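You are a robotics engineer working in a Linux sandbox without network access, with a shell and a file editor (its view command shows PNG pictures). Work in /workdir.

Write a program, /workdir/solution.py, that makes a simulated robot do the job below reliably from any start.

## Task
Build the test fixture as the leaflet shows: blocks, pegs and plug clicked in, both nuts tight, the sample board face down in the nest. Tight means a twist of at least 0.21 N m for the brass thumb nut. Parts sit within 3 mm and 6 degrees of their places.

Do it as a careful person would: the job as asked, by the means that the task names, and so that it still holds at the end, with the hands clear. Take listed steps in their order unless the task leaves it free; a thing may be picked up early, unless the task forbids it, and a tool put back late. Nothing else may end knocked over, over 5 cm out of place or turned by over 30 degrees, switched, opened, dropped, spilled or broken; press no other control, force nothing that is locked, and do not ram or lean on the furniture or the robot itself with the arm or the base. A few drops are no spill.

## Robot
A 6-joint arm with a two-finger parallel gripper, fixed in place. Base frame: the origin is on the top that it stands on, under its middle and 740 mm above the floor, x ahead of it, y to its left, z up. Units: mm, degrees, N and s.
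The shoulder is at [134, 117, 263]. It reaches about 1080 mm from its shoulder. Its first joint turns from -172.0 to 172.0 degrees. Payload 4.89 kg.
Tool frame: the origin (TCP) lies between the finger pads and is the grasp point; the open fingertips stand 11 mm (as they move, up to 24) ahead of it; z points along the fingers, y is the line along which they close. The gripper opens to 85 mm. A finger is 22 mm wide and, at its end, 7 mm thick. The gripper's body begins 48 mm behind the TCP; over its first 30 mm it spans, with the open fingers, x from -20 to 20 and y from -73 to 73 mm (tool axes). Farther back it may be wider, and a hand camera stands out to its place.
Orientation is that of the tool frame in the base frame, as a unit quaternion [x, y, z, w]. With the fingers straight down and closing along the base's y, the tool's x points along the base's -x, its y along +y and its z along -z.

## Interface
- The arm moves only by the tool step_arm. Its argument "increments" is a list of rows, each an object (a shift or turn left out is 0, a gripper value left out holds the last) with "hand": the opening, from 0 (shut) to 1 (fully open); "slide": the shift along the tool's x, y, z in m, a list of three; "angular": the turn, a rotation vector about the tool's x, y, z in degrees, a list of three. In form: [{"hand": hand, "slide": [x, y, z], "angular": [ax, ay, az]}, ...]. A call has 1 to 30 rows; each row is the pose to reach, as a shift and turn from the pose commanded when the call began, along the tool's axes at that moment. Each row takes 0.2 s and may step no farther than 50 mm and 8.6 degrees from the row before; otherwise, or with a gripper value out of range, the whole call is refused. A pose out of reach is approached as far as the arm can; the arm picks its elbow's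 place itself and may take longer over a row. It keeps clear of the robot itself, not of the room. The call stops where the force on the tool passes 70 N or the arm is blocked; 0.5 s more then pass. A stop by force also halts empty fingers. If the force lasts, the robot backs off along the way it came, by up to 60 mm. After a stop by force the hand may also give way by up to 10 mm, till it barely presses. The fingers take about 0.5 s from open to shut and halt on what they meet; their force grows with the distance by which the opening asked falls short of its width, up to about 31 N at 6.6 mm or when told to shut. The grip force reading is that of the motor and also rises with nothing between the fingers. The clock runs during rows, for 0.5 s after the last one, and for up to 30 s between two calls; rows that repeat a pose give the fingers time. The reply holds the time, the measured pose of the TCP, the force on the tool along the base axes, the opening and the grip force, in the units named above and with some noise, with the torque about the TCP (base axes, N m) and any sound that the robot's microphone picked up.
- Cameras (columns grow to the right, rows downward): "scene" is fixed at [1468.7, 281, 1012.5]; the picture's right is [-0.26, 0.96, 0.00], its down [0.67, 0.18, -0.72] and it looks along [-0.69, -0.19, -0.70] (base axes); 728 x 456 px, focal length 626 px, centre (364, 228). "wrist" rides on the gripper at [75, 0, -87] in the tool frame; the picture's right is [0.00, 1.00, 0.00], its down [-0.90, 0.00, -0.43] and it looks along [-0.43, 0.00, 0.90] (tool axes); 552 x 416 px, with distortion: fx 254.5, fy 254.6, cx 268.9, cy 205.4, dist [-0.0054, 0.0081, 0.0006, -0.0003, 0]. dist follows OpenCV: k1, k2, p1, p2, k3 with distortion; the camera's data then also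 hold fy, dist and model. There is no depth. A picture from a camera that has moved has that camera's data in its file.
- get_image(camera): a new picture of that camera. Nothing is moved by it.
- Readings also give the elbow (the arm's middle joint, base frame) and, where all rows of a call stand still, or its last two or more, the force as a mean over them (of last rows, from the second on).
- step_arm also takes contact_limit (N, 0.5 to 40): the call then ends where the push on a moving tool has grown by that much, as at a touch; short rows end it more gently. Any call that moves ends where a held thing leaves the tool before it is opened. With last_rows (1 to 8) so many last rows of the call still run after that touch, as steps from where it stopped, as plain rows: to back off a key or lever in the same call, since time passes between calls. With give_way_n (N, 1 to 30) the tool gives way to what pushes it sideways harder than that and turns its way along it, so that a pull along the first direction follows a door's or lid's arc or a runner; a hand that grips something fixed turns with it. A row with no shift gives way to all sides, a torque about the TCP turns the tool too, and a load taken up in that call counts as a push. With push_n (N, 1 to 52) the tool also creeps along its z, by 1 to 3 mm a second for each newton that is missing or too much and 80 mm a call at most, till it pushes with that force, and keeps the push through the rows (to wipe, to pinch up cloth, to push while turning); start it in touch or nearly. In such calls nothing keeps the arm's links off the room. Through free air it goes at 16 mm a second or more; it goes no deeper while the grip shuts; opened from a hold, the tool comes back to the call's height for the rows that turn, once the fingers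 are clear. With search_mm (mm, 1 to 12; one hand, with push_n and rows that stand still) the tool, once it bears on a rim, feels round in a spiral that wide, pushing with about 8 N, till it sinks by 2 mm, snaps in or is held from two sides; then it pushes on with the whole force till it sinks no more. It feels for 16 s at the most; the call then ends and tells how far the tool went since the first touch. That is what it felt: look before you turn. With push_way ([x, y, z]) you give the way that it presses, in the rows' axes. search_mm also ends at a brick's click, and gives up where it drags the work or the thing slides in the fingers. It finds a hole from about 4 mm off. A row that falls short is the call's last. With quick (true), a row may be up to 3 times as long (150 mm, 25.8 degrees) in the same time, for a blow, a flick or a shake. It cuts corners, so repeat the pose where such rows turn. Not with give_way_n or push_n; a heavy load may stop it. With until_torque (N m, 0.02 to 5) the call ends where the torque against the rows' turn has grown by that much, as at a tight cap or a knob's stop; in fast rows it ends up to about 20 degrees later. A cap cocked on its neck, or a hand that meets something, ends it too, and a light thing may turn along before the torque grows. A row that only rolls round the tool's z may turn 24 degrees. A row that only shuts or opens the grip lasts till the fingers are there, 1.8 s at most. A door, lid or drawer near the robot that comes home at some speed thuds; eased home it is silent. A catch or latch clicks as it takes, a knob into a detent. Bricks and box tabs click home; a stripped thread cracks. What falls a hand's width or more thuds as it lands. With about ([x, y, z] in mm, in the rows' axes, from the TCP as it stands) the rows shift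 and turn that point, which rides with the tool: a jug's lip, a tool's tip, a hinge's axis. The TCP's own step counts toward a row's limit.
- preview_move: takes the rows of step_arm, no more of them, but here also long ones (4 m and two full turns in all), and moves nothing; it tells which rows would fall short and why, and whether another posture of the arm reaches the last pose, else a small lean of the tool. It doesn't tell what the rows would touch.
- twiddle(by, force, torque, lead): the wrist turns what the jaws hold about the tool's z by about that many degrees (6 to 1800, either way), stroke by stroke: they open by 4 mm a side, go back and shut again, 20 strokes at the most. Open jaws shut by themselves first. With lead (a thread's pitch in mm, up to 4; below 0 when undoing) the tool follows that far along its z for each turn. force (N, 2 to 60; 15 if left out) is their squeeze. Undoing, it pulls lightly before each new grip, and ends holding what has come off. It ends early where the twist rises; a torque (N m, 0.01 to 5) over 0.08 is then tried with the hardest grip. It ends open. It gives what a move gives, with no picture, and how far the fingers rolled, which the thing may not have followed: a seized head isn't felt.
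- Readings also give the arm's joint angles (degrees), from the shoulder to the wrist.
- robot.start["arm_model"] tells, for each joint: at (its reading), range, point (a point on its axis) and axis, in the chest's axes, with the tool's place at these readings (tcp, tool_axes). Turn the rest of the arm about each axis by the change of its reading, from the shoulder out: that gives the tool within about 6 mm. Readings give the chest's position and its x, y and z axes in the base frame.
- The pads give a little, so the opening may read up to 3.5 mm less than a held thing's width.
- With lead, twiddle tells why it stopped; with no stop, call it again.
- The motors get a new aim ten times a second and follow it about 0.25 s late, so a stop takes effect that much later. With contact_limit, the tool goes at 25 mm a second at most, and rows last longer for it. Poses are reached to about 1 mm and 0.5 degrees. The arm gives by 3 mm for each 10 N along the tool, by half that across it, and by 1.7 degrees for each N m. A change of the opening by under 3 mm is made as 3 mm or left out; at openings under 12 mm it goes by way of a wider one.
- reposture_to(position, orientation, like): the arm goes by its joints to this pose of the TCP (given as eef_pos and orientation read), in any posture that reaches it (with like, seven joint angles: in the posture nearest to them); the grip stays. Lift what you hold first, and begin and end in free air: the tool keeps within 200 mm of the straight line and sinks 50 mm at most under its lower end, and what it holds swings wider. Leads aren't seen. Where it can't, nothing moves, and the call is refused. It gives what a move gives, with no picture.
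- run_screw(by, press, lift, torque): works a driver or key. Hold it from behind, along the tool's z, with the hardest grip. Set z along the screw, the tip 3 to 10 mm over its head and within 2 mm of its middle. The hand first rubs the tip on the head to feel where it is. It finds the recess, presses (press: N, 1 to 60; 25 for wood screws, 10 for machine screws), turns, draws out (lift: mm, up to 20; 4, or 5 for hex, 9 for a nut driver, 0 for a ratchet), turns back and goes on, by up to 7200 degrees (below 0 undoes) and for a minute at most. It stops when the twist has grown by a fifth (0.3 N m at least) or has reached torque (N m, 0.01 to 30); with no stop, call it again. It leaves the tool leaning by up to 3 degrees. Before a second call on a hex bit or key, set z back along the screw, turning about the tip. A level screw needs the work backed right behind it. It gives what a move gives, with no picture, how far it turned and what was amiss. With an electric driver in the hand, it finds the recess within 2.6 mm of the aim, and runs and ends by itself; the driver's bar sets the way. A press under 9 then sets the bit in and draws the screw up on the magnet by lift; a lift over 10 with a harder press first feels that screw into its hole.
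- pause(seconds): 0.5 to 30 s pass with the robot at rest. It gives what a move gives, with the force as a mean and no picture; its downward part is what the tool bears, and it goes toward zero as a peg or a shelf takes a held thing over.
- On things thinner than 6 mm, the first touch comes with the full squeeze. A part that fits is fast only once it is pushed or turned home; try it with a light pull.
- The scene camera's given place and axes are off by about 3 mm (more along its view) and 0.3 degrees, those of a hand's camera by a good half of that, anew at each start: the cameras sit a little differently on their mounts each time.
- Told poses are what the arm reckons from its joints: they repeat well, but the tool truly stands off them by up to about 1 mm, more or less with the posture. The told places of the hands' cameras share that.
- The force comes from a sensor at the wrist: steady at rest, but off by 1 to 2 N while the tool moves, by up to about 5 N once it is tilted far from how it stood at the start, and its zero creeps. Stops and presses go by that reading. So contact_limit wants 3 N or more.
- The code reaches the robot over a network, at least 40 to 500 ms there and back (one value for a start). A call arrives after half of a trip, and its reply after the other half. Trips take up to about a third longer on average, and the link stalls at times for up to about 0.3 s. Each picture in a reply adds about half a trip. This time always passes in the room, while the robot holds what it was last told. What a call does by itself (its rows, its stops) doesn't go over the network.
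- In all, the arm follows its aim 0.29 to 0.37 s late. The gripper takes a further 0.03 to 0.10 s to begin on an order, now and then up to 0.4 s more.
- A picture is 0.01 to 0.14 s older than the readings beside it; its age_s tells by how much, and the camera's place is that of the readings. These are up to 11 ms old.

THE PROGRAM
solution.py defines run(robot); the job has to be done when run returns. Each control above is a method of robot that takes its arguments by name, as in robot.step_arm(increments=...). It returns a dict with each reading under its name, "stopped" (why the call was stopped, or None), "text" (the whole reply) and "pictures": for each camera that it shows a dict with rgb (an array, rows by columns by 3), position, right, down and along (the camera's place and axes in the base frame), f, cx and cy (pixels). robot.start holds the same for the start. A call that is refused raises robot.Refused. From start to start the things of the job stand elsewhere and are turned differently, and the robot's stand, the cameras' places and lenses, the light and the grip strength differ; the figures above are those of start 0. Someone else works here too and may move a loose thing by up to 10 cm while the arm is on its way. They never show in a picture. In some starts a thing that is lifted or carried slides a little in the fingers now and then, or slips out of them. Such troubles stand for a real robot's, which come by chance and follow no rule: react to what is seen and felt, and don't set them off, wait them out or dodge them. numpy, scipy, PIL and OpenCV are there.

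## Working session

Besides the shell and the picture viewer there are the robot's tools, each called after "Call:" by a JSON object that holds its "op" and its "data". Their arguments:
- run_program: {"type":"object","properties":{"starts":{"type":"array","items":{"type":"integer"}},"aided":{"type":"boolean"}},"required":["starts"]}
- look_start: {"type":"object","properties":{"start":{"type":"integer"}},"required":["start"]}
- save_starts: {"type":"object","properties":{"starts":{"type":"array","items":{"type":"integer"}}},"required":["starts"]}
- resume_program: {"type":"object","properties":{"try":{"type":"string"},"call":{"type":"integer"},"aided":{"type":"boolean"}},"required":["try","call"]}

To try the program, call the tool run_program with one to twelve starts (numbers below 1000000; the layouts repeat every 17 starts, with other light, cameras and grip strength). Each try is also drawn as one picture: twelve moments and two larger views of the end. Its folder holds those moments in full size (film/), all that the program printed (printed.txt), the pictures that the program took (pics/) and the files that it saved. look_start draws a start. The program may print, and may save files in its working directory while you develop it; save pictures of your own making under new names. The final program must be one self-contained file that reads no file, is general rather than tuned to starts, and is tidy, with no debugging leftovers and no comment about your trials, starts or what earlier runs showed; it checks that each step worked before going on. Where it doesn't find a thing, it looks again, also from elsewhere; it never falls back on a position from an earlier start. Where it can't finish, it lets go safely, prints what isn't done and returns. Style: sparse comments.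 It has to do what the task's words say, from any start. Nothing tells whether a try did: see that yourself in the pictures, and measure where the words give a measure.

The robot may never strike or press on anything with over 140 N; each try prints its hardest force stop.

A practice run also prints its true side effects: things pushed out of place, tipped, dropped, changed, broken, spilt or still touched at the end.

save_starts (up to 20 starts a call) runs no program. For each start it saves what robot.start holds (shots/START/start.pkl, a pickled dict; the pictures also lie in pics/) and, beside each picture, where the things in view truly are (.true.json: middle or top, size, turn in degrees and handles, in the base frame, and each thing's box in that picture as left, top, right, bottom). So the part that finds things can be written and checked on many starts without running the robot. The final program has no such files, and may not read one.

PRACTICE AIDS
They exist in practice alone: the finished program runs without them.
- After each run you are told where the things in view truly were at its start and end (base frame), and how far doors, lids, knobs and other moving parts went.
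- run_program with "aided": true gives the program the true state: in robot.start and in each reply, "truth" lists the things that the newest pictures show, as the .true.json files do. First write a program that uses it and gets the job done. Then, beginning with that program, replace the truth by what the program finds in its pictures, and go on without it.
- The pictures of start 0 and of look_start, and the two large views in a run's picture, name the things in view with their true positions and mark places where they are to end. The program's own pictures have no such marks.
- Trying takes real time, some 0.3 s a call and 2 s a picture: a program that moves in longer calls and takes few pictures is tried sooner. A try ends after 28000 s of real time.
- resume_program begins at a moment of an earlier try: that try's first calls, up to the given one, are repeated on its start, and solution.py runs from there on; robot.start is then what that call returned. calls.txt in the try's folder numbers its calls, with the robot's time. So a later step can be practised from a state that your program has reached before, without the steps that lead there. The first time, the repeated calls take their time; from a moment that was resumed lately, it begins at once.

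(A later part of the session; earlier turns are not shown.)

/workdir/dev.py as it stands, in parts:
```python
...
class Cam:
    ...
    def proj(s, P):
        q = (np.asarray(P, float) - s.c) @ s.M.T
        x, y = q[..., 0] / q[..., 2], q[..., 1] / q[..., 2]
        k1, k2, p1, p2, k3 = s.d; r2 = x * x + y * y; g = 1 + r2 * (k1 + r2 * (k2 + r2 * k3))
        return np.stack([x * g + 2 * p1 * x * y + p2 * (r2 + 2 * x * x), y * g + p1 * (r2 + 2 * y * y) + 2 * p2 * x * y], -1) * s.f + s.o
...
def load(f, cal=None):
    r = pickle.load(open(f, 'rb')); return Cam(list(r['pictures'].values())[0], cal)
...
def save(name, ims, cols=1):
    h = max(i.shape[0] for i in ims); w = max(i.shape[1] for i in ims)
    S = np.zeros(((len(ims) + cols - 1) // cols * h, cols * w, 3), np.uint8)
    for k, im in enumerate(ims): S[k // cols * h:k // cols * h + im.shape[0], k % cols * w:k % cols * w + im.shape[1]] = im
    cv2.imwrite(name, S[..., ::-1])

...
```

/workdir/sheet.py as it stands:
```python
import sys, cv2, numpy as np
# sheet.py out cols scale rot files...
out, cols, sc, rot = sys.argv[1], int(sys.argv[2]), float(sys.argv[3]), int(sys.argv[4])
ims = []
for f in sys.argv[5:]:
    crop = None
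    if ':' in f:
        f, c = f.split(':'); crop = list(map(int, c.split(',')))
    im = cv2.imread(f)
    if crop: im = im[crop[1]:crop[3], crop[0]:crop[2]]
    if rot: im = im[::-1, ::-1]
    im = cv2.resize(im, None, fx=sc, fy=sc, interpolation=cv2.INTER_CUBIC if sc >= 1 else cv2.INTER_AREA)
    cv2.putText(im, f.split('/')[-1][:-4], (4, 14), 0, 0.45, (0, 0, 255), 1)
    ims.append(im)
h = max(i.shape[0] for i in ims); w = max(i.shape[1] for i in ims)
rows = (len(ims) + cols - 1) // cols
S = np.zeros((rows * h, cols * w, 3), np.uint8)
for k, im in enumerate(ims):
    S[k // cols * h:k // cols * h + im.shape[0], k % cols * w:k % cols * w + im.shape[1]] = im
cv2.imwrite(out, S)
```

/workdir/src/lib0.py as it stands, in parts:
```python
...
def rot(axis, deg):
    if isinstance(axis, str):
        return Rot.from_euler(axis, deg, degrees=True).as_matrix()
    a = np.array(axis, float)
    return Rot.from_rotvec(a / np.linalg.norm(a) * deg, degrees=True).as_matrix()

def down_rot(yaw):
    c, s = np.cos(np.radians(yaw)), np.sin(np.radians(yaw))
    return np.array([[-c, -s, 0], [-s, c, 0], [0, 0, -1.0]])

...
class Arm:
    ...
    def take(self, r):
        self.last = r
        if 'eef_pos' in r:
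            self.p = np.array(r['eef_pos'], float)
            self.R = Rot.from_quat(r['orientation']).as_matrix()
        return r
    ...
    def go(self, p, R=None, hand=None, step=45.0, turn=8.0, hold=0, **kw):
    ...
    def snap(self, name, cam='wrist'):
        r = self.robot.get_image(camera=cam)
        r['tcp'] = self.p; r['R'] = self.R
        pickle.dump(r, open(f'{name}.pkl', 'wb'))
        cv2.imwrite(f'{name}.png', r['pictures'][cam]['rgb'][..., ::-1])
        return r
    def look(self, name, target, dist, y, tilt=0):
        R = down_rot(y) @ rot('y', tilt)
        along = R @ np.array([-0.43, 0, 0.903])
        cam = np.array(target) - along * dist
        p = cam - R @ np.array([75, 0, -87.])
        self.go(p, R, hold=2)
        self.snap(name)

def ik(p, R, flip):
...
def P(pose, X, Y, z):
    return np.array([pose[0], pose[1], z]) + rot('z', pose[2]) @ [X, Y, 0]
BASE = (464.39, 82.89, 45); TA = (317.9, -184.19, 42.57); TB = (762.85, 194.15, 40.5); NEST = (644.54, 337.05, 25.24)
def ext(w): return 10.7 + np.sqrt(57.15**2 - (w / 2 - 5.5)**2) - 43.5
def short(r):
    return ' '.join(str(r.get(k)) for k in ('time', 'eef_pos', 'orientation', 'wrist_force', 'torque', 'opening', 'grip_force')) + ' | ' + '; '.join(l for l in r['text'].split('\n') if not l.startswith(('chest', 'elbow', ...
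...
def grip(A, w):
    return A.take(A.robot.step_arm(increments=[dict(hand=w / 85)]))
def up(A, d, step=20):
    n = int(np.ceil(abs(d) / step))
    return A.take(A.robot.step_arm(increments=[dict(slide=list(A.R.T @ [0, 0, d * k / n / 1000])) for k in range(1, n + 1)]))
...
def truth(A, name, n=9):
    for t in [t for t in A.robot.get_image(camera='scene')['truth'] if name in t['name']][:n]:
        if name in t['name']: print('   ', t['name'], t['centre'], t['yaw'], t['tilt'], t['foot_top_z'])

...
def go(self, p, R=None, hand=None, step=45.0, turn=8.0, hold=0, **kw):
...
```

View /workdir/v/a.png

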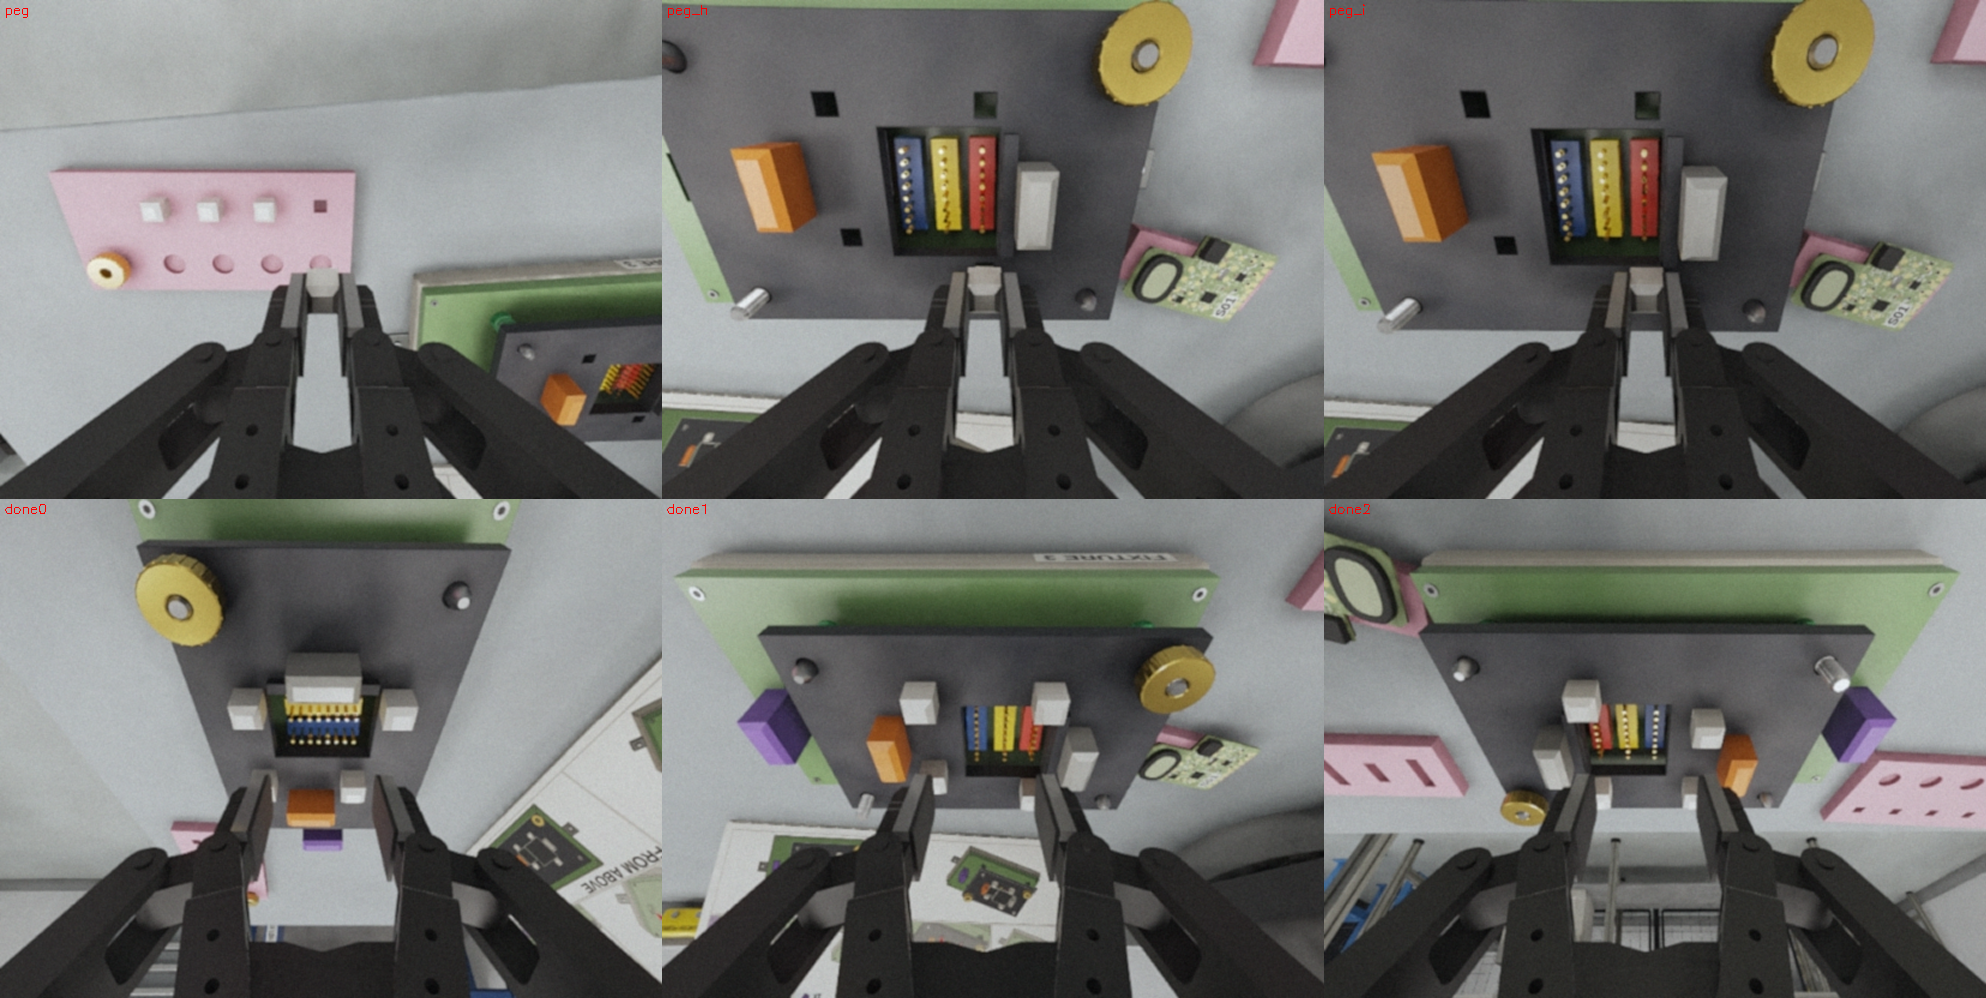

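```bash
cd /workdir && tail -22 runs/012_start0/calls.txt | head -6; cat > src/ex10.py <<'E'
def run(robot):
    A = Arm(robot)
    print(short(A.last))
    truth(A, 'nut', 1)
    for i in range(40):
        r = A.take(robot.step_arm(increments=[dict(angular=[0, 0, 3.0])]))
        t = [t for t in robot.get_image(camera='scene')['truth'] if 'nut' in t['name']][0] if i % 3 == 0 else {}
        print(3 * i + 3, round(A.last['joint angles'][6], 1), r['torque'][2], r['wrist_force'], t.get('yaw'), short(r).split('|')[1])
        if 'crack' in r['text']: break
    for i in range(8):
        r = A.take(robot.step_arm(increments=[dict(angular=[0, 0, -3.0])]))
        t = [t for t in robot.get_image(camera='scene')['truth'] if 'nut' in t['name']][0] if i % 2 == 0 else {}
        print(-3 * i - 3, round(A.last['joint angles'][6], 1), r['torque'][2], t.get('yaw'), short(r).split('|')[1])
E
cat src/lib0.py src/ex10.py > solution.py
```

```text
275 693.0 s step_arm
276 693.4 s get_image
277 698.2 s step_arm
278 700.1 s step_arm
279 701.5 s step_arm
280 702.7 s step_arm
```

Call:
{"op": "resume_program", "data": {"try": "runs/012_start0", "call": 279, "aided": true}}

```text
start 0: the program ran to its end; ended at 816 s after 67 calls; force stops 3, the hardest at 87 N; side effects: fx nest is still touched; fx nut0 is still touched; picture: runs/013_start0/film.png
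truly, at the start (base frame, mm): nest plate middle [645.0, 337.0, 16.0], turned 25.0 degrees; green spring middle [683.0, 158.0, 19.0], turned 41.0 degrees; green spring middle [713.0, 184.0, 19.0], turned 41.0 degrees; green spring middle [743.0, 210.0, 19.0], turned 41.0 degrees; green spring middle [774.0, 236.0, 19.0], turned 41.0 degrees; sample board middle [284.0, -3.0, 19.0], turned -61.0 degrees; red probe block middle [318.0, -185.0, 23.0], turned 43.0 degrees; yellow probe block middle [374.0, -134.0, 23.0], turned 43.0 degrees; blue probe block middle [262.0, -236.0, 23.0], turned 43.0 degrees; coil coupler middle [290.0, -211.0, 19.0], turned 43.0 degrees; brass thumb nut middle [842.0, 229.0, 21.0], turned 41.0 degrees; brass thumb nut middle [810.0, 267.0, 21.0], turned 41.0 degrees; white guide peg middle [715.0, 120.0, 18.0], turned 41.0 degrees; white guide peg middle [745.0, 146.0, 18.0], turned 41.0 degrees; white guide peg middle [776.0, 172.0, 18.0], turned 41.0 degrees; white guide peg middle [806.0, 198.0, 18.0], turned 41.0 degrees
truly, at the end (base frame, mm): nest plate middle [452.0, 71.0, 72.0], turned 45.0 degrees; sample board middle [284.0, -3.0, 19.0], turned -61.0 degrees; red probe block middle [432.0, 50.0, 43.0], turned 45.0 degrees; yellow probe block middle [444.0, 62.0, 43.0], turned 46.0 degrees; blue probe block middle [456.0, 74.0, 43.0], turned 44.0 degrees; coil coupler middle [478.0, 85.0, 39.0], turned 45.0 degrees; brass thumb nut middle [431.0, -21.0, 73.0], turned -147.0 degrees; brass thumb nut middle [819.0, 273.0, 21.0], turned 42.0 degrees; white guide peg middle [406.0, 75.0, 71.0], turned 46.0 degrees; white guide peg middle [457.0, 25.0, 72.0], turned 45.0 degrees; white guide peg middle [786.0, 179.0, 18.0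], turned 40.0 degrees; white guide peg middle [815.0, 205.0, 18.0], turned 41.0 degrees; coding plug middle [356.0, -171.0, 27.0], turned 39.0 degrees; sample rest middle [284.0, -3.0, 7.0], turned 29.0 degrees; probe block holder middle [326.0, -194.0, 7.0], turned 37.0 degrees; leaflet middle [306.0, 357.0, 133.0], turned 39.0 degrees
.0] None  stops so far: 3, the hardest at 87 N
45 -67.6 0.19 [-4.2, 2.1, 14.8] None  stops so far: 3, the hardest at 87 N
48 -64.7 0.2 [-3.5, 2.1, 15.1] -92.0  stops so far: 3, the hardest at 87 N
51 -61.6 0.22 [-4.1, 1.9, 15.1] None  stops so far: 3, the hardest at 87 N
54 -58.8 0.23 [-3.8, -1.3, 15.0] None  stops so far: 3, the hardest at 87 N
57 -55.4 0.25 [-3.9, -1.7, 15.2] -101.0  stops so far: 3, the hardest at 87 N
60 -52.8 0.27 [-3.3, -1.3, 15.2] None  stops so far: 3, the hardest at 87 N
63 -49.7 0.27 [-3.6, -1.1, 14.4] None  stops so far: 3, the hardest at 87 N
66 -47.0 0.28 [-3.7, -1.9, 14.7] -110.0  stops so far: 3, the hardest at 87 N
69 -43.8 0.28 [-3.6, -1.4, 13.6] None  stops so far: 3, the hardest at 87 N
72 -40.8 0.3 [-3.2, -1.3, 15.2] None  stops so far: 3, the hardest at 87 N
75 -37.8 0.33 [-3.2, -1.3, 14.8] -119.0  stops so far: 3, the hardest at 87 N
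78 -34.8 0.31 [-3.7, -1.2, 14.7] None  stops so far: 3, the hardest at 87 N
81 -31.6 0.33 [-4.4, -1.0, 14.4] None  stops so far: 3, the hardest at 87 N
84 -28.9 0.36 [-4.1, -0.9, 15.4] -128.0  stops so far: 3, the hardest at 87 N
87 -26.0 0.35 [-3.9, -2.1, 14.9] None  stops so far: 3, the hardest at 87 N
90 -22.8 0.42 [-4.1, -0.9, 14.9] None  stops so far: 3, the hardest at 87 N
93 -20.0 0.43 [-4.2, -1.6, 15.1] -136.0  stops so far: 3, the hardest at 87 N
96 -16.9 0.44 [-3.8, -1.2, 14.7] None  stops so far: 3, the hardest at 87 N
99 -14.1 0.46 [-4.0, -1.2, 14.9] None  stops so far: 3, the hardest at 87 N
102 -11.2 0.47 [-3.8, -1.3, 14.5] -145.0  stops so far: 3, the hardest at 87 N
105 -8.3 0.51 [-3.6, -1.4, 14.6] None  stops so far: 3, the hardest at 87 N
108 -5.2 0.5 [-3.6, -1.3, 14.9] None  stops so far: 3, the hardest at 87 N
111 -2.3 0.51 [-4.1, -0.8, 14.7] -153.0  stops so far: 3, the hardest at 87 N
114 0.8 0.54 [-7.1, -2.5, 16.6] None  stops so far: 3, the hardest at 87 N
117 3.6 0.55 [-7.4, -3.2, 15.5] None  stops so far: 3, the hardest at 87 N
120 6.6 0.57 [-7.3, -1.7, 16.1] -161.0  stops so far: 3, the hardest at 87 N
-3 5.2 -0.27 -161.0  stops so far: 3, the hardest at 87 N
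-6 2.4 -0.36 None  stops so far: 3, the hardest at 87 N
-9 -0.2 -0.46 -160.0  stops so far: 3, the hardest at 87 N
-12 -3.3 -0.41 None  stops so far: 3, the hardest at 87 N
-15 -6.3 -0.42 -155.0  stops so far: 3, the hardest at 87 N
-18 -9.3 -0.41 None  stops so far: 3, the hardest at 87 N
-21 -12.4 -0.41 -149.0  stops so far: 3, the hardest at 87 N
-24 -15.4 -0.4 None  stops so far: 3, the hardest at 87 N
```

```bash
cd /workdir && cut -c1-200 runs/013_start0/printed.txt
```

```text
746.2 [430.5, -19.1, 89.9] [-0.697, 0.717, -0.01, -0.009] [-7.4, 0.8, 15.5] [-0.02, 0.17, 0.0] 27.2 31.1 | stops so far: 3, the hardest at 87 N
    brass thumb nut [819.0, 273.0, 21.0] 42.0 0 [13.0, 28.0]
3 -108.8 0.08 [-7.2, 0.8, 15.6] 42.0  stops so far: 3, the hardest at 87 N
6 -105.8 0.07 [-6.9, 0.9, 16.4] None  stops so far: 3, the hardest at 87 N
9 -102.7 0.11 [-7.8, 1.6, 15.7] None  stops so far: 3, the hardest at 87 N
12 -99.8 0.12 [-7.1, 0.7, 15.6] -56.0  stops so far: 3, the hardest at 87 N
15 -96.8 0.14 [-6.9, 0.2, 16.4] None  stops so far: 3, the hardest at 87 N
18 -94.1 0.15 [-3.9, 2.0, 15.1] None  stops so far: 3, the hardest at 87 N
21 -91.2 0.19 [-3.9, 1.5, 15.3] -65.0  stops so far: 3, the hardest at 87 N
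24 -88.4 0.2 [-3.4, 1.1, 15.8] None  stops so far: 3, the hardest at 87 N
27 -85.2 0.18 [-3.8, 2.1, 15.1] None  stops so far: 3, the hardest at 87 N
30 -82.4 0.18 [-2.9, 1.6, 15.9] -74.0  stops so far: 3, the hardest at 87 N
33 -79.4 0.2 [-3.4, 1.9, 16.3] None  stops so far: 3, the hardest at 87 N
36 -76.5 0.18 [-3.2, 2.2, 15.7] None  stops so far: 3, the hardest at 87 N
39 -73.6 0.19 [-3.5, 2.3, 15.5] -83.0  stops so far: 3, the hardest at 87 N
42 -70.6 0.18 [-4.2, 2.6, 16.0] None  stops so far: 3, the hardest at 87 N
45 -67.6 0.19 [-4.2, 2.1, 14.8] None  stops so far: 3, the hardest at 87 N
48 -64.7 0.2 [-3.5, 2.1, 15.1] -92.0  stops so far: 3, the hardest at 87 N
51 -61.6 0.22 [-4.1, 1.9, 15.1] None  stops so far: 3, the hardest at 87 N
54 -58.8 0.23 [-3.8, -1.3, 15.0] None  stops so far: 3, the hardest at 87 N
57 -55.4 0.25 [-3.9, -1.7, 15.2] -101.0  stops so far: 3, the hardest at 87 N
60 -52.8 0.27 [-3.3, -1.3, 15.2] None  stops so far: 3, the hardest at 87 N
63 -49.7 0.27 [-3.6, -1.1, 14.4] None  stops so far: 3, the hardest at 87 N
66 -47.0 0.28 [-3.7, -1.9, 14.7] -110.0  stops so far: 3, the hardest at 87 N
69 -43.8 0.28 [-3.6, -1.4, 13.6] None  stops so far: 3, the hardest at 87 N
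72 -40.8 0.3 [-3.2, -1.3, 15.2] None  stops so far: 3, the hardest at 87 N
75 -37.8 0.33 [-3.2, -1.3, 14.8] -119.0  stops so far: 3, the hardest at 87 N
78 -34.8 0.31 [-3.7, -1.2, 14.7] None  stops so far: 3, the hardest at 87 N
81 -31.6 0.33 [-4.4, -1.0, 14.4] None  stops so far: 3, the hardest at 87 N
84 -28.9 0.36 [-4.1, -0.9, 15.4] -128.0  stops so far: 3, the hardest at 87 N
87 -26.0 0.35 [-3.9, -2.1, 14.9] None  stops so far: 3, the hardest at 87 N
90 -22.8 0.42 [-4.1, -0.9, 14.9] None  stops so far: 3, the hardest at 87 N
93 -20.0 0.43 [-4.2, -1.6, 15.1] -136.0  stops so far: 3, the hardest at 87 N
96 -16.9 0.44 [-3.8, -1.2, 14.7] None  stops so far: 3, the hardest at 87 N
99 -14.1 0.46 [-4.0, -1.2, 14.9] None  stops so far: 3, the hardest at 87 N
102 -11.2 0.47 [-3.8, -1.3, 14.5] -145.0  stops so far: 3, the hardest at 87 N
105 -8.3 0.51 [-3.6, -1.4, 14.6] None  stops so far: 3, the hardest at 87 N
108 -5.2 0.5 [-3.6, -1.3, 14.9] None  stops so far: 3, the hardest at 87 N
111 -2.3 0.51 [-4.1, -0.8, 14.7] -153.0  stops so far: 3, the hardest at 87 N
114 0.8 0.54 [-7.1, -2.5, 16.6] None  stops so far: 3, the hardest at 87 N
117 3.6 0.55 [-7.4, -3.2, 15.5] None  stops so far: 3, the hardest at 87 N
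120 6.6 0.57 [-7.3, -1.7, 16.1] -161.0  stops so far: 3, the hardest at 87 N
-3 5.2 -0.27 -161.0  stops so far: 3, the hardest at 87 N
-6 2.4 -0.36 None  stops so far: 3, the hardest at 87 N
-9 -0.2 -0.46 -160.0  stops so far: 3, the hardest at 87 N
-12 -3.3 -0.41 None  stops so far: 3, the hardest at 87 N
-15 -6.3 -0.42 -155.0  stops so far: 3, the hardest at 87 N
-18 -9.3 -0.41 None  stops so far: 3, the hardest at 87 N
-21 -12.4 -0.41 -149.0  stops so far: 3, the hardest at 87 N
-24 -15.4 -0.4 None  stops so far: 3, the hardest at 87 N
```

```bash
cd /workdir && cat > t1.py <<'E'
exec(open('src/lib0.py').read())
np.set_printoptions(suppress=True, precision=1, linewidth=160)
r=pickle.load(open('shots/0/start.pkl','rb'))
for j in r['arm_model']['joints'] if isinstance(r['arm_model'],dict) and 'joints' in r['arm_model'] else [r['arm_model']]: print(j)
for B in (BASE,(330,-480,95),(300,-450,100),(500,50,35),(450,50,55)):
    print(B)
    for t in (0,30,60,85): print(' up', t, ik(P(B,-17.5,-110,40), down_rot(B[2]-90)@rot('y',t),0))
    for t in (0,30,60,70): print(' dn', t, ik(P(B,-17.5,-90,70), down_rot(B[2]+90)@rot('y',-t),0))
E
python t1.py
```

```text
{'at': [-32.33, 11.87, 0.0, 103.12, 114.92, 90.04, -32.28], 'range': [[-170.0, 170.0], [-95.0, 112.0], [0.0, 0.0], [2.0, 164.0], [-66.0, 273.0], [-170.0, 170.0], [-175.0, 175.0]], 'point': [[60.0, 0.0, 0.0], [133.8, 116.6, 0.0], [133.8, 116.6, 0.0], [137.6, -40.9, 415.9], [437.8, -230.9, 250.3], [505.8, -123.6, 250.3], [590.1, -177.1, 150.2]], 'axis': [[0.0, 0.0, 1.0], [0.5349, 0.8449, 0.0], [0.0, 0.0, 0.0], [0.5349, 0.8449, 0.0], [-0.5349, -0.8449, 0.0], [-0.8449, 0.5349, 0.0013], [-0.0015, 0.0001, -1.0]], 'slides': [False, False, False, False, False, False, False], 'tcp': [589.9, -177.1, 8.1], 'tool_axes': [[-1.0, 0.0009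, 0.0015], [0.0009, 1.0, 0.0001], [-0.0015, 0.0001, -1.0]]}
(464.39, 82.89, 45)
 up 0 [-17.5  27.1   0.  129.3 156.4  90.   27.5]
 up 30 [-23.3  33.4   0.  111.6 116.8  79.3  19.1]
 up 60 [-26.3  48.3   0.   91.4  81.1  73.8   9.6]
 up 85 [-27.1  63.5   0.   74.7  53.4  72.2   1.6]
 dn 0 [ -16.2   21.2    0.   131.2  152.4   90.  -151.2]
 dn 30 [ -22.5   28.4    0.   113.9  114.2   78.9 -160.2]
 dn 60 [ -25.7   43.7    0.    94.8   80.    73.3 -170. ]
 dn 70 [ -26.2   49.6    0.    88.5   69.2   72.4 -173.4]
(330, -480, 95)
 up 0 [-64.5  38.9   0.  103.8 142.7  90.  -69.5]
 up 30 [-54.7  46.4   0.   88.9 119.1 115.6 -56. ]
 up 60 [-48.8  59.6   0.   69.2  83.1 134.3 -34.3]
 up 85 [-46.9  76.9   0.   43.7  38.6 141.6  -6.3]
 dn 0 [-66.3  34.7   0.  105.4 140.1  90.  108.7]
 dn 30 [-56.2  42.3   0.   91.4 118.2 116.  122.4]
 dn 60 [-50.   55.3   0.   73.2  83.6 135.2 144.4]
 dn 70 [-48.9  60.9   0.   65.3  67.9 139.4 154.9]
(300, -450, 100)
 up 0 [-65.5  34.7   0.  112.6 147.4  90.  -75.5]
 up 30 [-54.4  41.5   0.  100.3 127.7 116.8 -61.1]
 up 60 [-47.6  53.3   0.   83.9  94.4 137.  -38.2]
 up 85 [-45.4  68.2   0.   63.5  50.4 145.1  -7.2]
 dn 0 [-67.5  30.3   0.  113.8 144.2  90.  102.5]
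 dn 30 [-56.1  37.3   0.  102.3 126.5 117.2 117.1]
 dn 60 [-49.   49.1   0.   87.3  94.7 137.9 140.2]
 dn 70 [-47.7  54.2   0.   80.7  79.1 142.6 151.6]
(500, 50, 35)
 up 0 [-21.7  28.7   0.  125.8 154.5  90.   33.3]
 up 30 [-28.4  34.7   0.  109.2 116.6  77.1  23.5]
 up 60 [-31.9  49.3   0.   89.4  80.8  70.2  12. ]
 up 85 [-33.   64.4   0.   72.5  52.2  68.1   2. ]
 dn 0 [ -20.3   23.2    0.   127.5  150.7   90.  -145.3]
 dn 30 [ -27.4   30.     0.   111.3  114.2   76.6 -155.7]
 dn 60 [ -31.2   44.8    0.    92.7   79.8   69.6 -167.6]
 dn 70 [ -31.9   50.6    0.    86.5   68.7   68.3 -171.7]
(450, 50, 55)
 up 0 [-19.9  27.2   0.  129.2 156.3  90.   15.1]
 up 30 [-23.1  34.5   0.  108.9 113.9  84.1  10.4]
 up 60 [-24.7  50.3   0.   86.7  77.5  81.1   5.2]
 up 85 [-25.2  65.8   0.   69.   49.9  80.2   0.9]
 dn 0 [ -19.2   21.     0.   131.4  152.5   90.  -164.2]
 dn 30 [ -22.6   29.4    0.   111.5  111.5   83.9 -169.3]
 dn 60 [ -24.4   45.6    0.    90.6   76.6   80.8 -174.6]
 dn 70 [ -24.7   51.7    0.    83.9   65.9   80.3 -176.4]
```

```bash
cd /workdir && cat > src/ex11.py <<'E'
def T(R, p):
    M = np.eye(4); M[:3, :3] = R; M[:3, 3] = p; return M
def tool_for(B, X, tilt, camup, depth, facedown=False):
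    # B board pose (mid-plane origin). tilt>0: wrist toward +X of the board
    b = np.array([np.sin(np.radians(tilt)), 0, np.cos(np.radians(tilt))])
    z = -b; y = np.array([0, camup, 0.]); x = np.cross(y, z)
    return B @ T(np.stack([x, y, z], 1), np.array([X, 0, 0]) + b * (ext(56) - depth))
def goT(A, M, **k): return A.go(M[:3, 3], M[:3, :3], **k)
def sh(M, d): M = M.copy(); M[:3, 3] += d; return M
def run(robot):
    A = Arm(robot)
    truth(A, 'board')
    B = T(rot('z', 28.4), [283.3, -3.1, 16])
    G = tool_for(B, -27, 35, 1, 7)
    print(ik(G[:3, 3], G[:3, :3], 0), G[:3, 0])
    goT(A, sh(G, [30, 20, 120]), hand=68 / 85)
    goT(A, sh(G, -40 * G[:3, 2]), hold=1)
    A.snap('f0')
    print(short(goT(A, G, step=10, hold=1, contact_limit=8)))
    print(short(grip(A, 0))); A.snap('f1')
    up(A, 90)
    truth(A, 'board')
    B = T(rot('z', 135), P(BASE, -17.5, -77.5 + 12, 36))
    G = tool_for(B, -27, 35, 1, 7)
    goT(A, sh(G, [0, 0, 75])); goT(A, sh(G, [0, 0, 6]), hold=1, step=20)
    print(short(goT(A, sh(G, [0, 0, -3]), step=1, contact_limit=4)))
    print(short(grip(A, 68))); A.snap('f2')
    goT(A, sh(G, -60 * G[:3, 2]), hold=1, step=20); A.snap('f3')
    truth(A, 'board')
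    G = tool_for(B, -27, -85, -1, 13)
    print(ik(G[:3, 3], G[:3, :3], 0), G[:3, 0])
    M = sh(G, -50 * G[:3, 2])
    A.go(P(BASE, -17.5, -150, 130), down_rot(-45))
    goT(A, sh(M, [0, 0, 60])); goT(A, M, hold=1, step=20); A.snap('f4'); A.snap('s4', 'scene')
    print(short(goT(A, G, step=10, hold=1, contact_limit=8)))
    print(short(grip(A, 0))); A.snap('f5')
    H = np.linalg.inv(T(A.R, A.p)) @ B
    up(A, 80)
    a = 22
    B2 = T(rot('z', 120), P(BASE, -25, -20, 34 + 5 + 2)) @ T(rot('y', a) @ rot('x', 180), [0, 0, 0]) @ T(np.eye(3), [-40, 0, 0])
    G2 = B2 @ np.linalg.inv(H)
    print(ik(G2[:3, 3], G2[:3, :3], 0), G2[:3, 2], G2 @ [88, 0, -75, 1])
    goT(A, sh(G2, [0, 0, 45]), hold=1); A.snap('f6'); A.snap('s6', 'scene')
    truth(A, 'board')
    goT(A, sh(G2, [0, 0, 8]), step=15)
    print(short(goT(A, sh(G2, [0, 0, -4]), step=1, contact_limit=3))); A.snap('f7'); A.snap('s7', 'scene')
    truth(A, 'board')
    print(short(grip(A, 70))); A.snap('f8')
    truth(A, 'board')
    up(A, 70)
    A.go(P(BASE, -17.5, -100, 160), down_rot(120))
    for i, h in enumerate((120, 45, -45)):
        A.look(f'back{i}', P(BASE, -17.5, -55, 36), 170, h, -20)
E
cat src/lib0.py src/ex11.py > solution.py
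```

```text
(no output)
```

Call:
{"op": "run_program", "data": {"starts": [0], "aided": true}}

```text
start 0: the program ran to its end; ended at 83 s after 48 calls; force stops 0; side effects: none; picture: runs/014_start0/film.png
truly, at the start (base frame, mm): nest plate middle [645.0, 337.0, 16.0], turned 25.0 degrees; green spring middle [683.0, 158.0, 19.0], turned 41.0 degrees; green spring middle [713.0, 184.0, 19.0], turned 41.0 degrees; green spring middle [743.0, 210.0, 19.0], turned 41.0 degrees; green spring middle [774.0, 236.0, 19.0], turned 41.0 degrees; sample board middle [284.0, -3.0, 19.0], turned -61.0 degrees; red probe block middle [318.0, -185.0, 23.0], turned 43.0 degrees; yellow probe block middle [374.0, -134.0, 23.0], turned 43.0 degrees; blue probe block middle [262.0, -236.0, 23.0], turned 43.0 degrees; coil coupler middle [290.0, -211.0, 19.0], turned 43.0 degrees; brass thumb nut middle [842.0, 229.0, 21.0], turned 41.0 degrees; brass thumb nut middle [810.0, 267.0, 21.0], turned 41.0 degrees; white guide peg middle [715.0, 120.0, 18.0], turned 41.0 degrees; white guide peg middle [745.0, 146.0, 18.0], turned 41.0 degrees; white guide peg middle [776.0, 172.0, 18.0], turned 41.0 degrees; white guide peg middle [806.0, 198.0, 18.0], turned 41.0 degrees
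truly, at the end (base frame, mm): nest plate middle [645.0, 337.0, 16.0], turned 25.0 degrees; green spring middle [683.0, 158.0, 19.0], turned 41.0 degrees; green spring middle [713.0, 184.0, 19.0], turned 41.0 degrees; green spring middle [743.0, 210.0, 19.0], turned 41.0 degrees; green spring middle [774.0, 236.0, 19.0], turned 41.0 degrees; sample board middle [499.0, 24.0, 39.0], turned 45.0 degrees; red probe block middle [318.0, -185.0, 23.0], turned 43.0 degrees; yellow probe block middle [374.0, -134.0, 23.0], turned 43.0 degrees; blue probe block middle [262.0, -236.0, 23.0], turned 43.0 degrees; coil coupler middle [290.0, -211.0, 19.0], turned 43.0 degrees; brass thumb nut middle [842.0, 229.0, 21.0], turned 41.0 degrees; brass thumb nut middle [810.0, 267.0, 21.0], turned 41.0 degrees; white guide peg middle [715.0, 120.0, 18.0], turned 41.0 degrees; white guide peg middle [745.0, 146.0, 18.0], turned 41.0 degrees; white guide peg middle [776.0, 172.0, 18.0], turned 41.0 degrees; white guide peg middle [806.0, 198.0, 18.0], turned 41.0 degrees
    sample board [284.0, -3.0, 19.0] -61.0 0 [14.0, 25.0]
[-14.50206122  21.67482046   0.         149.77740529 144.29826176
 112.98316017 -37.28049371] [-0.72056593 -0.38960854  0.57357644]
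8.7 [266.3, -12.8, 25.8] [-0.234, 0.925, -0.074, -0.291] [0.8, 0.2, 1.5] [0.0, 0.04, -0.01] 68.0 0.1 | 
10.8 [266.4, -12.7, 26.0] [-0.234, 0.925, -0.074, -0.291] [0.2, 0.1, 0.9] [-0.04, 0.05, 0.0] 56.0 31.1 | 
    sample board [284.0, -3.0, 110.0] -61.0 0 [104.0, 115.0]
stopped 23.9 [512.5, 10.6, 45.8] [0.881, -0.366, 0.275, 0.115] [0.6, -1.4, 0.6] [0.15, 0.15, 0.0] 56.0 31.0 | stopped in row 11: the force on the tool changed by as much as was asked; the commanded pose now lies on the row's line, as far along as the tool got
23.9 [512.5, 10.6, 45.8] [0.881, -0.366, 0.275, 0.115] [0.6, -1.4, 0.6] [0.15, 0.15, 0.0] 56.0 31.0 | stopped in row 11: the force on the tool changed by as much as was asked; the commanded pose now lies on the row's line, as far along as the tool got
25.4 [512.5, 10.5, 45.7] [0.881, -0.366, 0.275, 0.115] [0.0, -1.4, -0.1] [0.14, 0.06, 0.02] 68.0 0.1 | 
    sample board [499.0, 24.0, 39.0] 45.0 0 [34.0, 45.0]
[-26.85284711  62.95876895   0.          76.74008826  54.95914455
  71.92429364   1.63628336] [-0.06162842  0.06162842  0.9961947 ]
stopped 44.3 [545.7, -23.1, 40.0] [0.282, 0.682, 0.258, -0.624] [-1.2, 0.5, -1.0] [0.05, 0.06, -0.13] 68.0 0.0 | stopped in row 4: the force on the tool changed by as much as was asked; the commanded pose now lies on the row's line, as far along as the tool got
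44.3 [545.7, -23.1, 40.0] [0.282, 0.682, 0.258, -0.624] [-1.2, 0.5, -1.0] [0.05, 0.06, -0.13] 68.0 0.0 | stopped in row 4: the force on the tool changed by as much as was asked; the commanded pose now lies on the row's line, as far along as the tool got
46.0 [545.7, -23.2, 40.0] [0.282, 0.682, 0.258, -0.624] [-2.4, 0.8, -0.8] [0.05, 0.08, -0.16] 0.0 17.7 | 
[ -35.27849656   48.45244625    0.           92.00050759   68.97214326
   66.34317024 -172.37173137] [-0.47728468  0.82919149 -0.29093092] [ 559.83664018 -120.50058735   15.00494562    1.        ]
    sample board [499.0, 24.0, 39.0] 45.0 0 [34.0, 45.0]
62.5 [511.4, -36.2, 73.2] [0.695, -0.403, -0.515, -0.299] [-1.4, 1.0, -1.3] [0.13, 0.03, -0.06] 0.0 18.0 | 
    sample board [499.0, 24.0, 39.0] 45.0 0 [34.0, 45.0]
65.7 [511.4, -36.2, 73.2] [0.695, -0.403, -0.515, -0.299] [-1.4, 0.9, -1.3] [0.12, 0.03, -0.06] 70.8 0.0 | 
    sample board [499.0, 24.0, 39.0] 45.0 0 [34.0, 45.0]
```

```bash
cd /workdir && python sheet.py v/a.png 3 1.0 0 runs/014_start0/{f1,f2,f3,f4,f5}.png runs/014_start0/s4.png:150,0,702,416 runs/014_start0/s7.png:150,0,702,416; tail -25 runs/014_start0/calls.txt | head -8
```

```text
24 44.3 s step_arm
25 46.0 s step_arm
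26 46.3 s get_image
27 48.4 s step_arm
28 53.6 s step_arm
29 55.4 s step_arm
30 55.8 s get_image
31 56.3 s get_image
```

View /workdir/v/a.png

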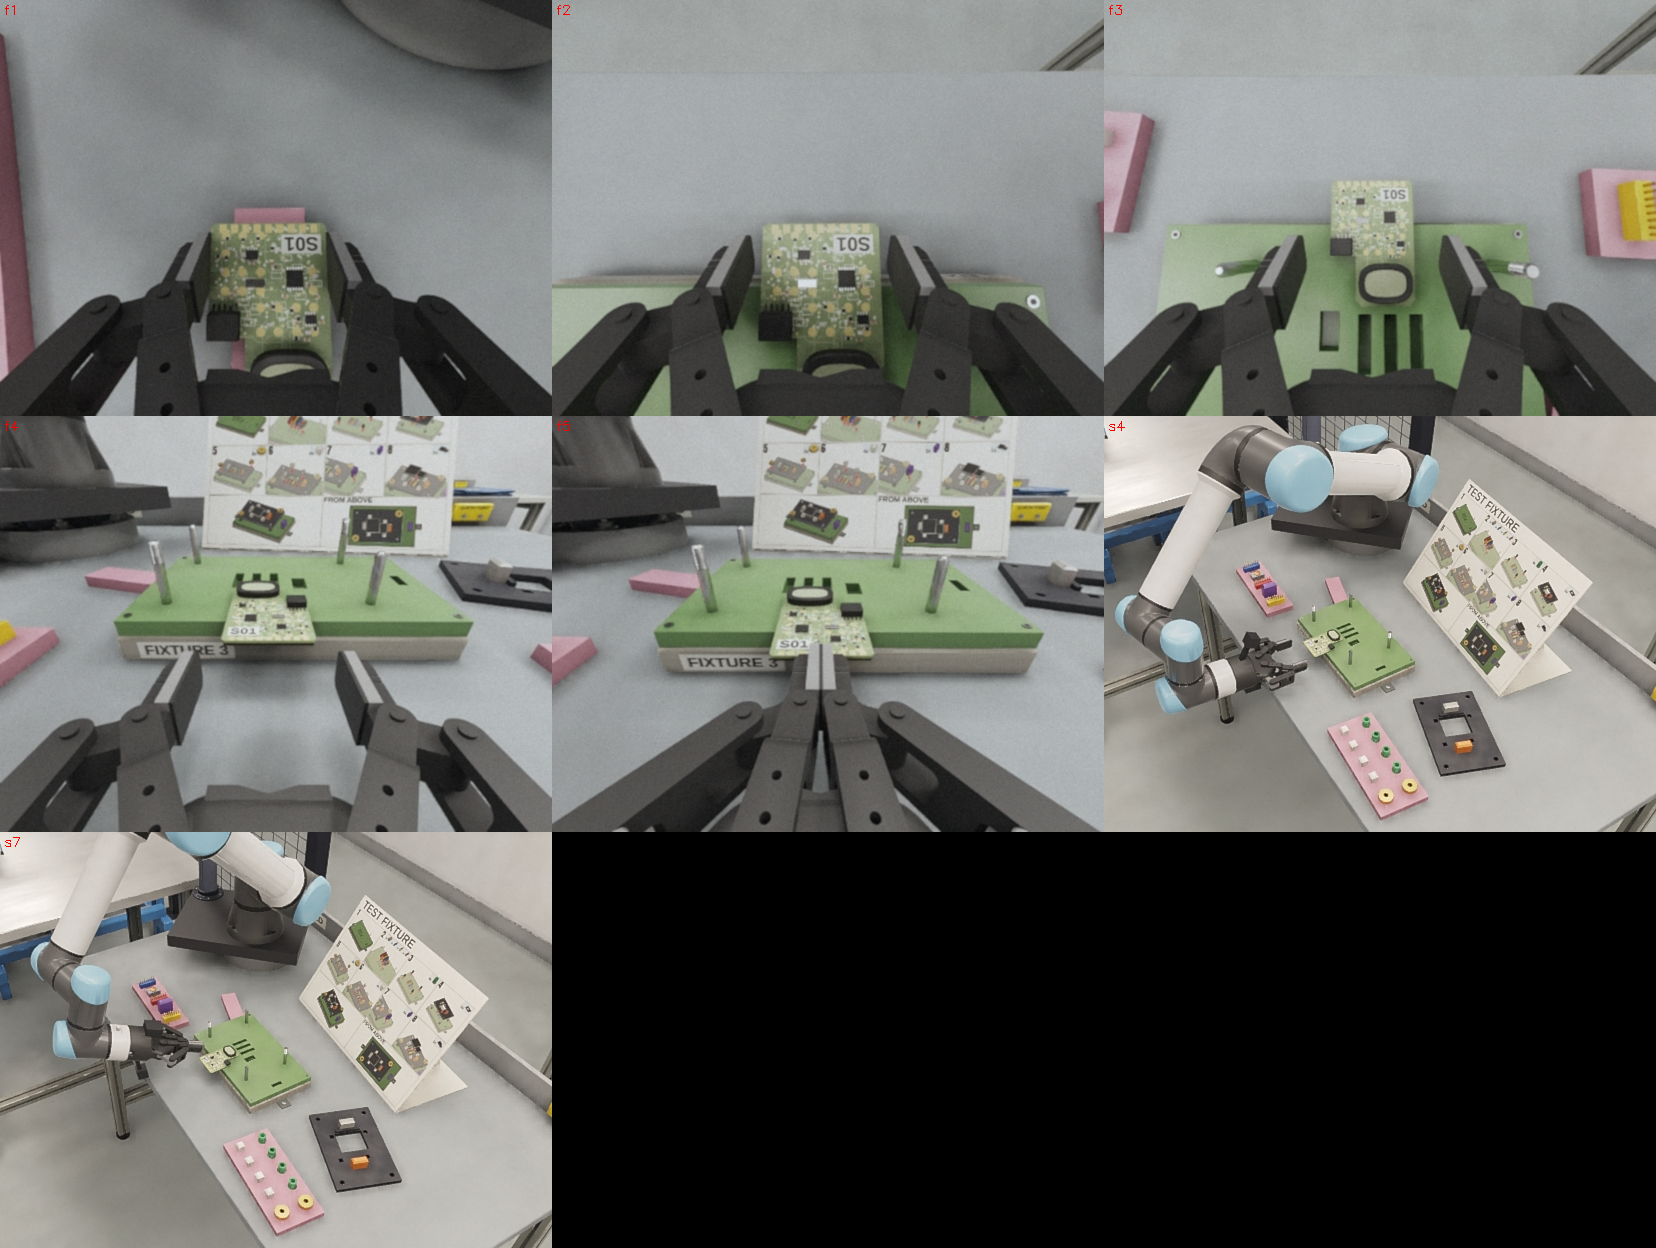

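```bash
cd /workdir && cat > t2.py <<'E'
from dev import *
ims=[]
for f in ('runs/014_start0/s4.pkl','runs/014_start0/s6.pkl','runs/014_start0/s7.pkl','runs/005_start0/sc.pkl'):
    r=pickle.load(open(f,'rb')); c=load(f); p,R=r['tcp'],r['R']
    Z,X=np.meshgrid(np.arange(-300,40,0.4),np.arange(110,-110,-0.4))
    P=p+X[...,None]*R[:,0]+Z[...,None]*R[:,2]
    uv=c.proj(P).astype(np.float32)
    im=cv2.remap(c.rgb,uv[...,0],uv[...,1],cv2.INTER_CUBIC)
    im=(255*(im/255.)**0.6).astype(np.uint8)
    for z in range(-300,40,20):
        cv2.putText(im,str(z),(int((z+300)/.4)-10,12),0,0.35,(255,0,0),1)
        for x in range(-100,110,20): cv2.circle(im,(int((z+300)/.4),int((110-x)/.4)),1,(255,0,0),-1)
    for x in range(-100,110,20): cv2.putText(im,str(x),(2,int((110-x)/.4)),0,0.35,(255,0,0),1)
    v=(c.c-p)@R; print(v/np.linalg.norm(v))
    ims.append(im)
save('v/a.png',ims,2)
E
python t2.py
```

```text
[ 0.68  0.63 -0.37]
[-0.58 -0.74 -0.34]
[-0.61 -0.72 -0.34]
[-0.2   0.82 -0.54]
```

View /workdir/v/a.png

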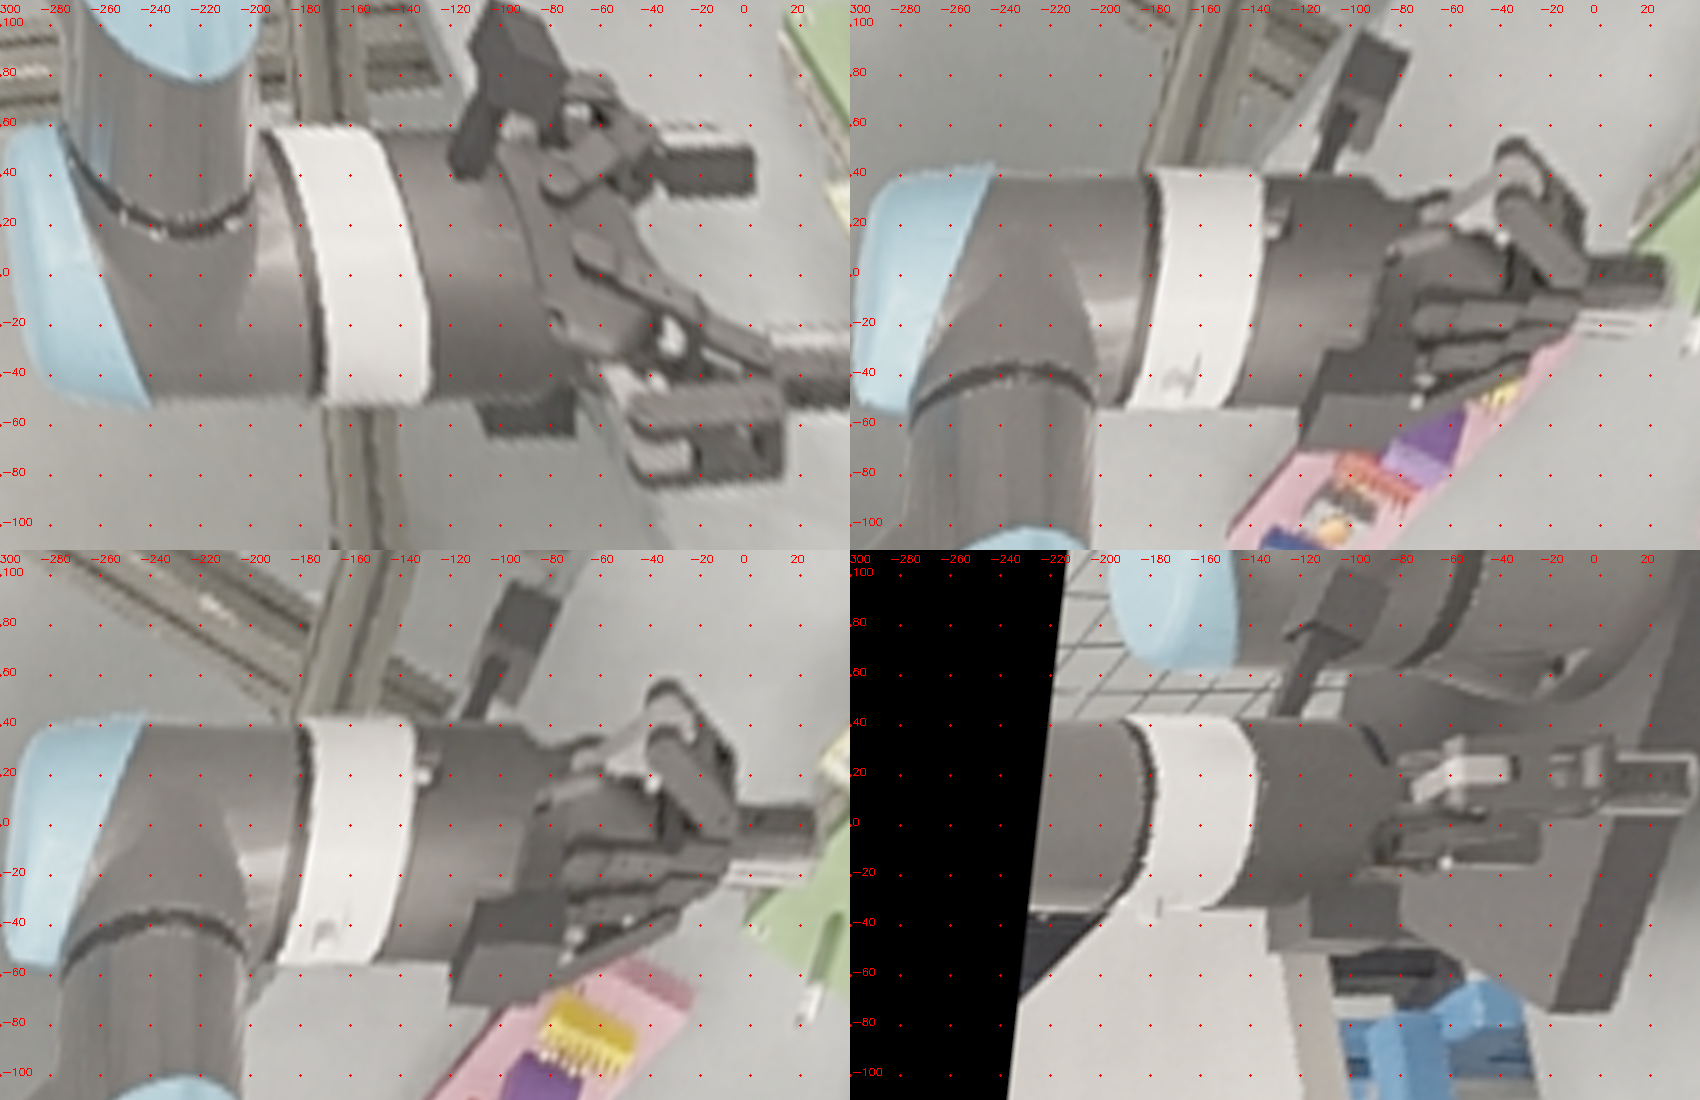

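```bash
cd /workdir && python - <<'E'
s=open('src/ex11.py').read()
s=s.replace("G = tool_for(B, -27, -85, -1, 13)","G = tool_for(B, -28, -76, -1, 11)")
i=s.index("    a = 22")
s=s[:i]+'''    a = 32
    hd = 120
    u = rot('z', hd)[:, 0]
    E = P(BASE, -17.5, -77.5 - 16, 34 + 5 + 2) + 66 * u
    def board(a): return T(rot('z', hd), E) @ T(rot('y', a) @ rot('x', 180), [0, 0, 0]) @ T(np.eye(3), [-38, 0, 0])
    G2 = board(a) @ np.linalg.inv(H)
    print(ik(G2[:3, 3], G2[:3, :3], 0), G2[:3, 2], G2 @ [88, 0, -75, 1])
    goT(A, sh(G2, [0, 0, 45]), hold=1); A.snap('f6'); A.snap('s6', 'scene')
    truth(A, 'board')
    goT(A, sh(G2, [0, 0, 4]), step=15); A.snap('f7'); A.snap('s7', 'scene')
    truth(A, 'board')
    g = np.linalg.inv(G2) @ board(a) @ [-28, 0, 0, 1]
    for s in np.arange(1, 9) / 8:
        Gp = (board(a + s * (-2 - a)) @ [-28, 0, 0, 1])[:3]
        R = rot(rot('z', hd)[:, 1], 20 * s) @ G2[:3, :3]
        M = T(R, Gp - R @ g[:3])
        r = goT(A, M, step=2, turn=1.5)
        print(short(r), (M @ [88, 0, -75, 1])[2].round())
        truth(A, 'board')
    A.snap('f8'); A.snap('s8', 'scene')
    print(short(grip(A, 70))); A.snap('f9')
    truth(A, 'board')
    up(A, 70)
    A.go(P(BASE, -17.5, -100, 160), down_rot(120))
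    for i, h in enumerate((120, 45, -45)):
        A.look(f'back{i}', P(BASE, -17.5, -55, 36), 170, h, -20)
'''
open('src/ex11.py','w').write(s)
E
cat src/lib0.py src/ex11.py > solution.py
```

```text
(no output)
```

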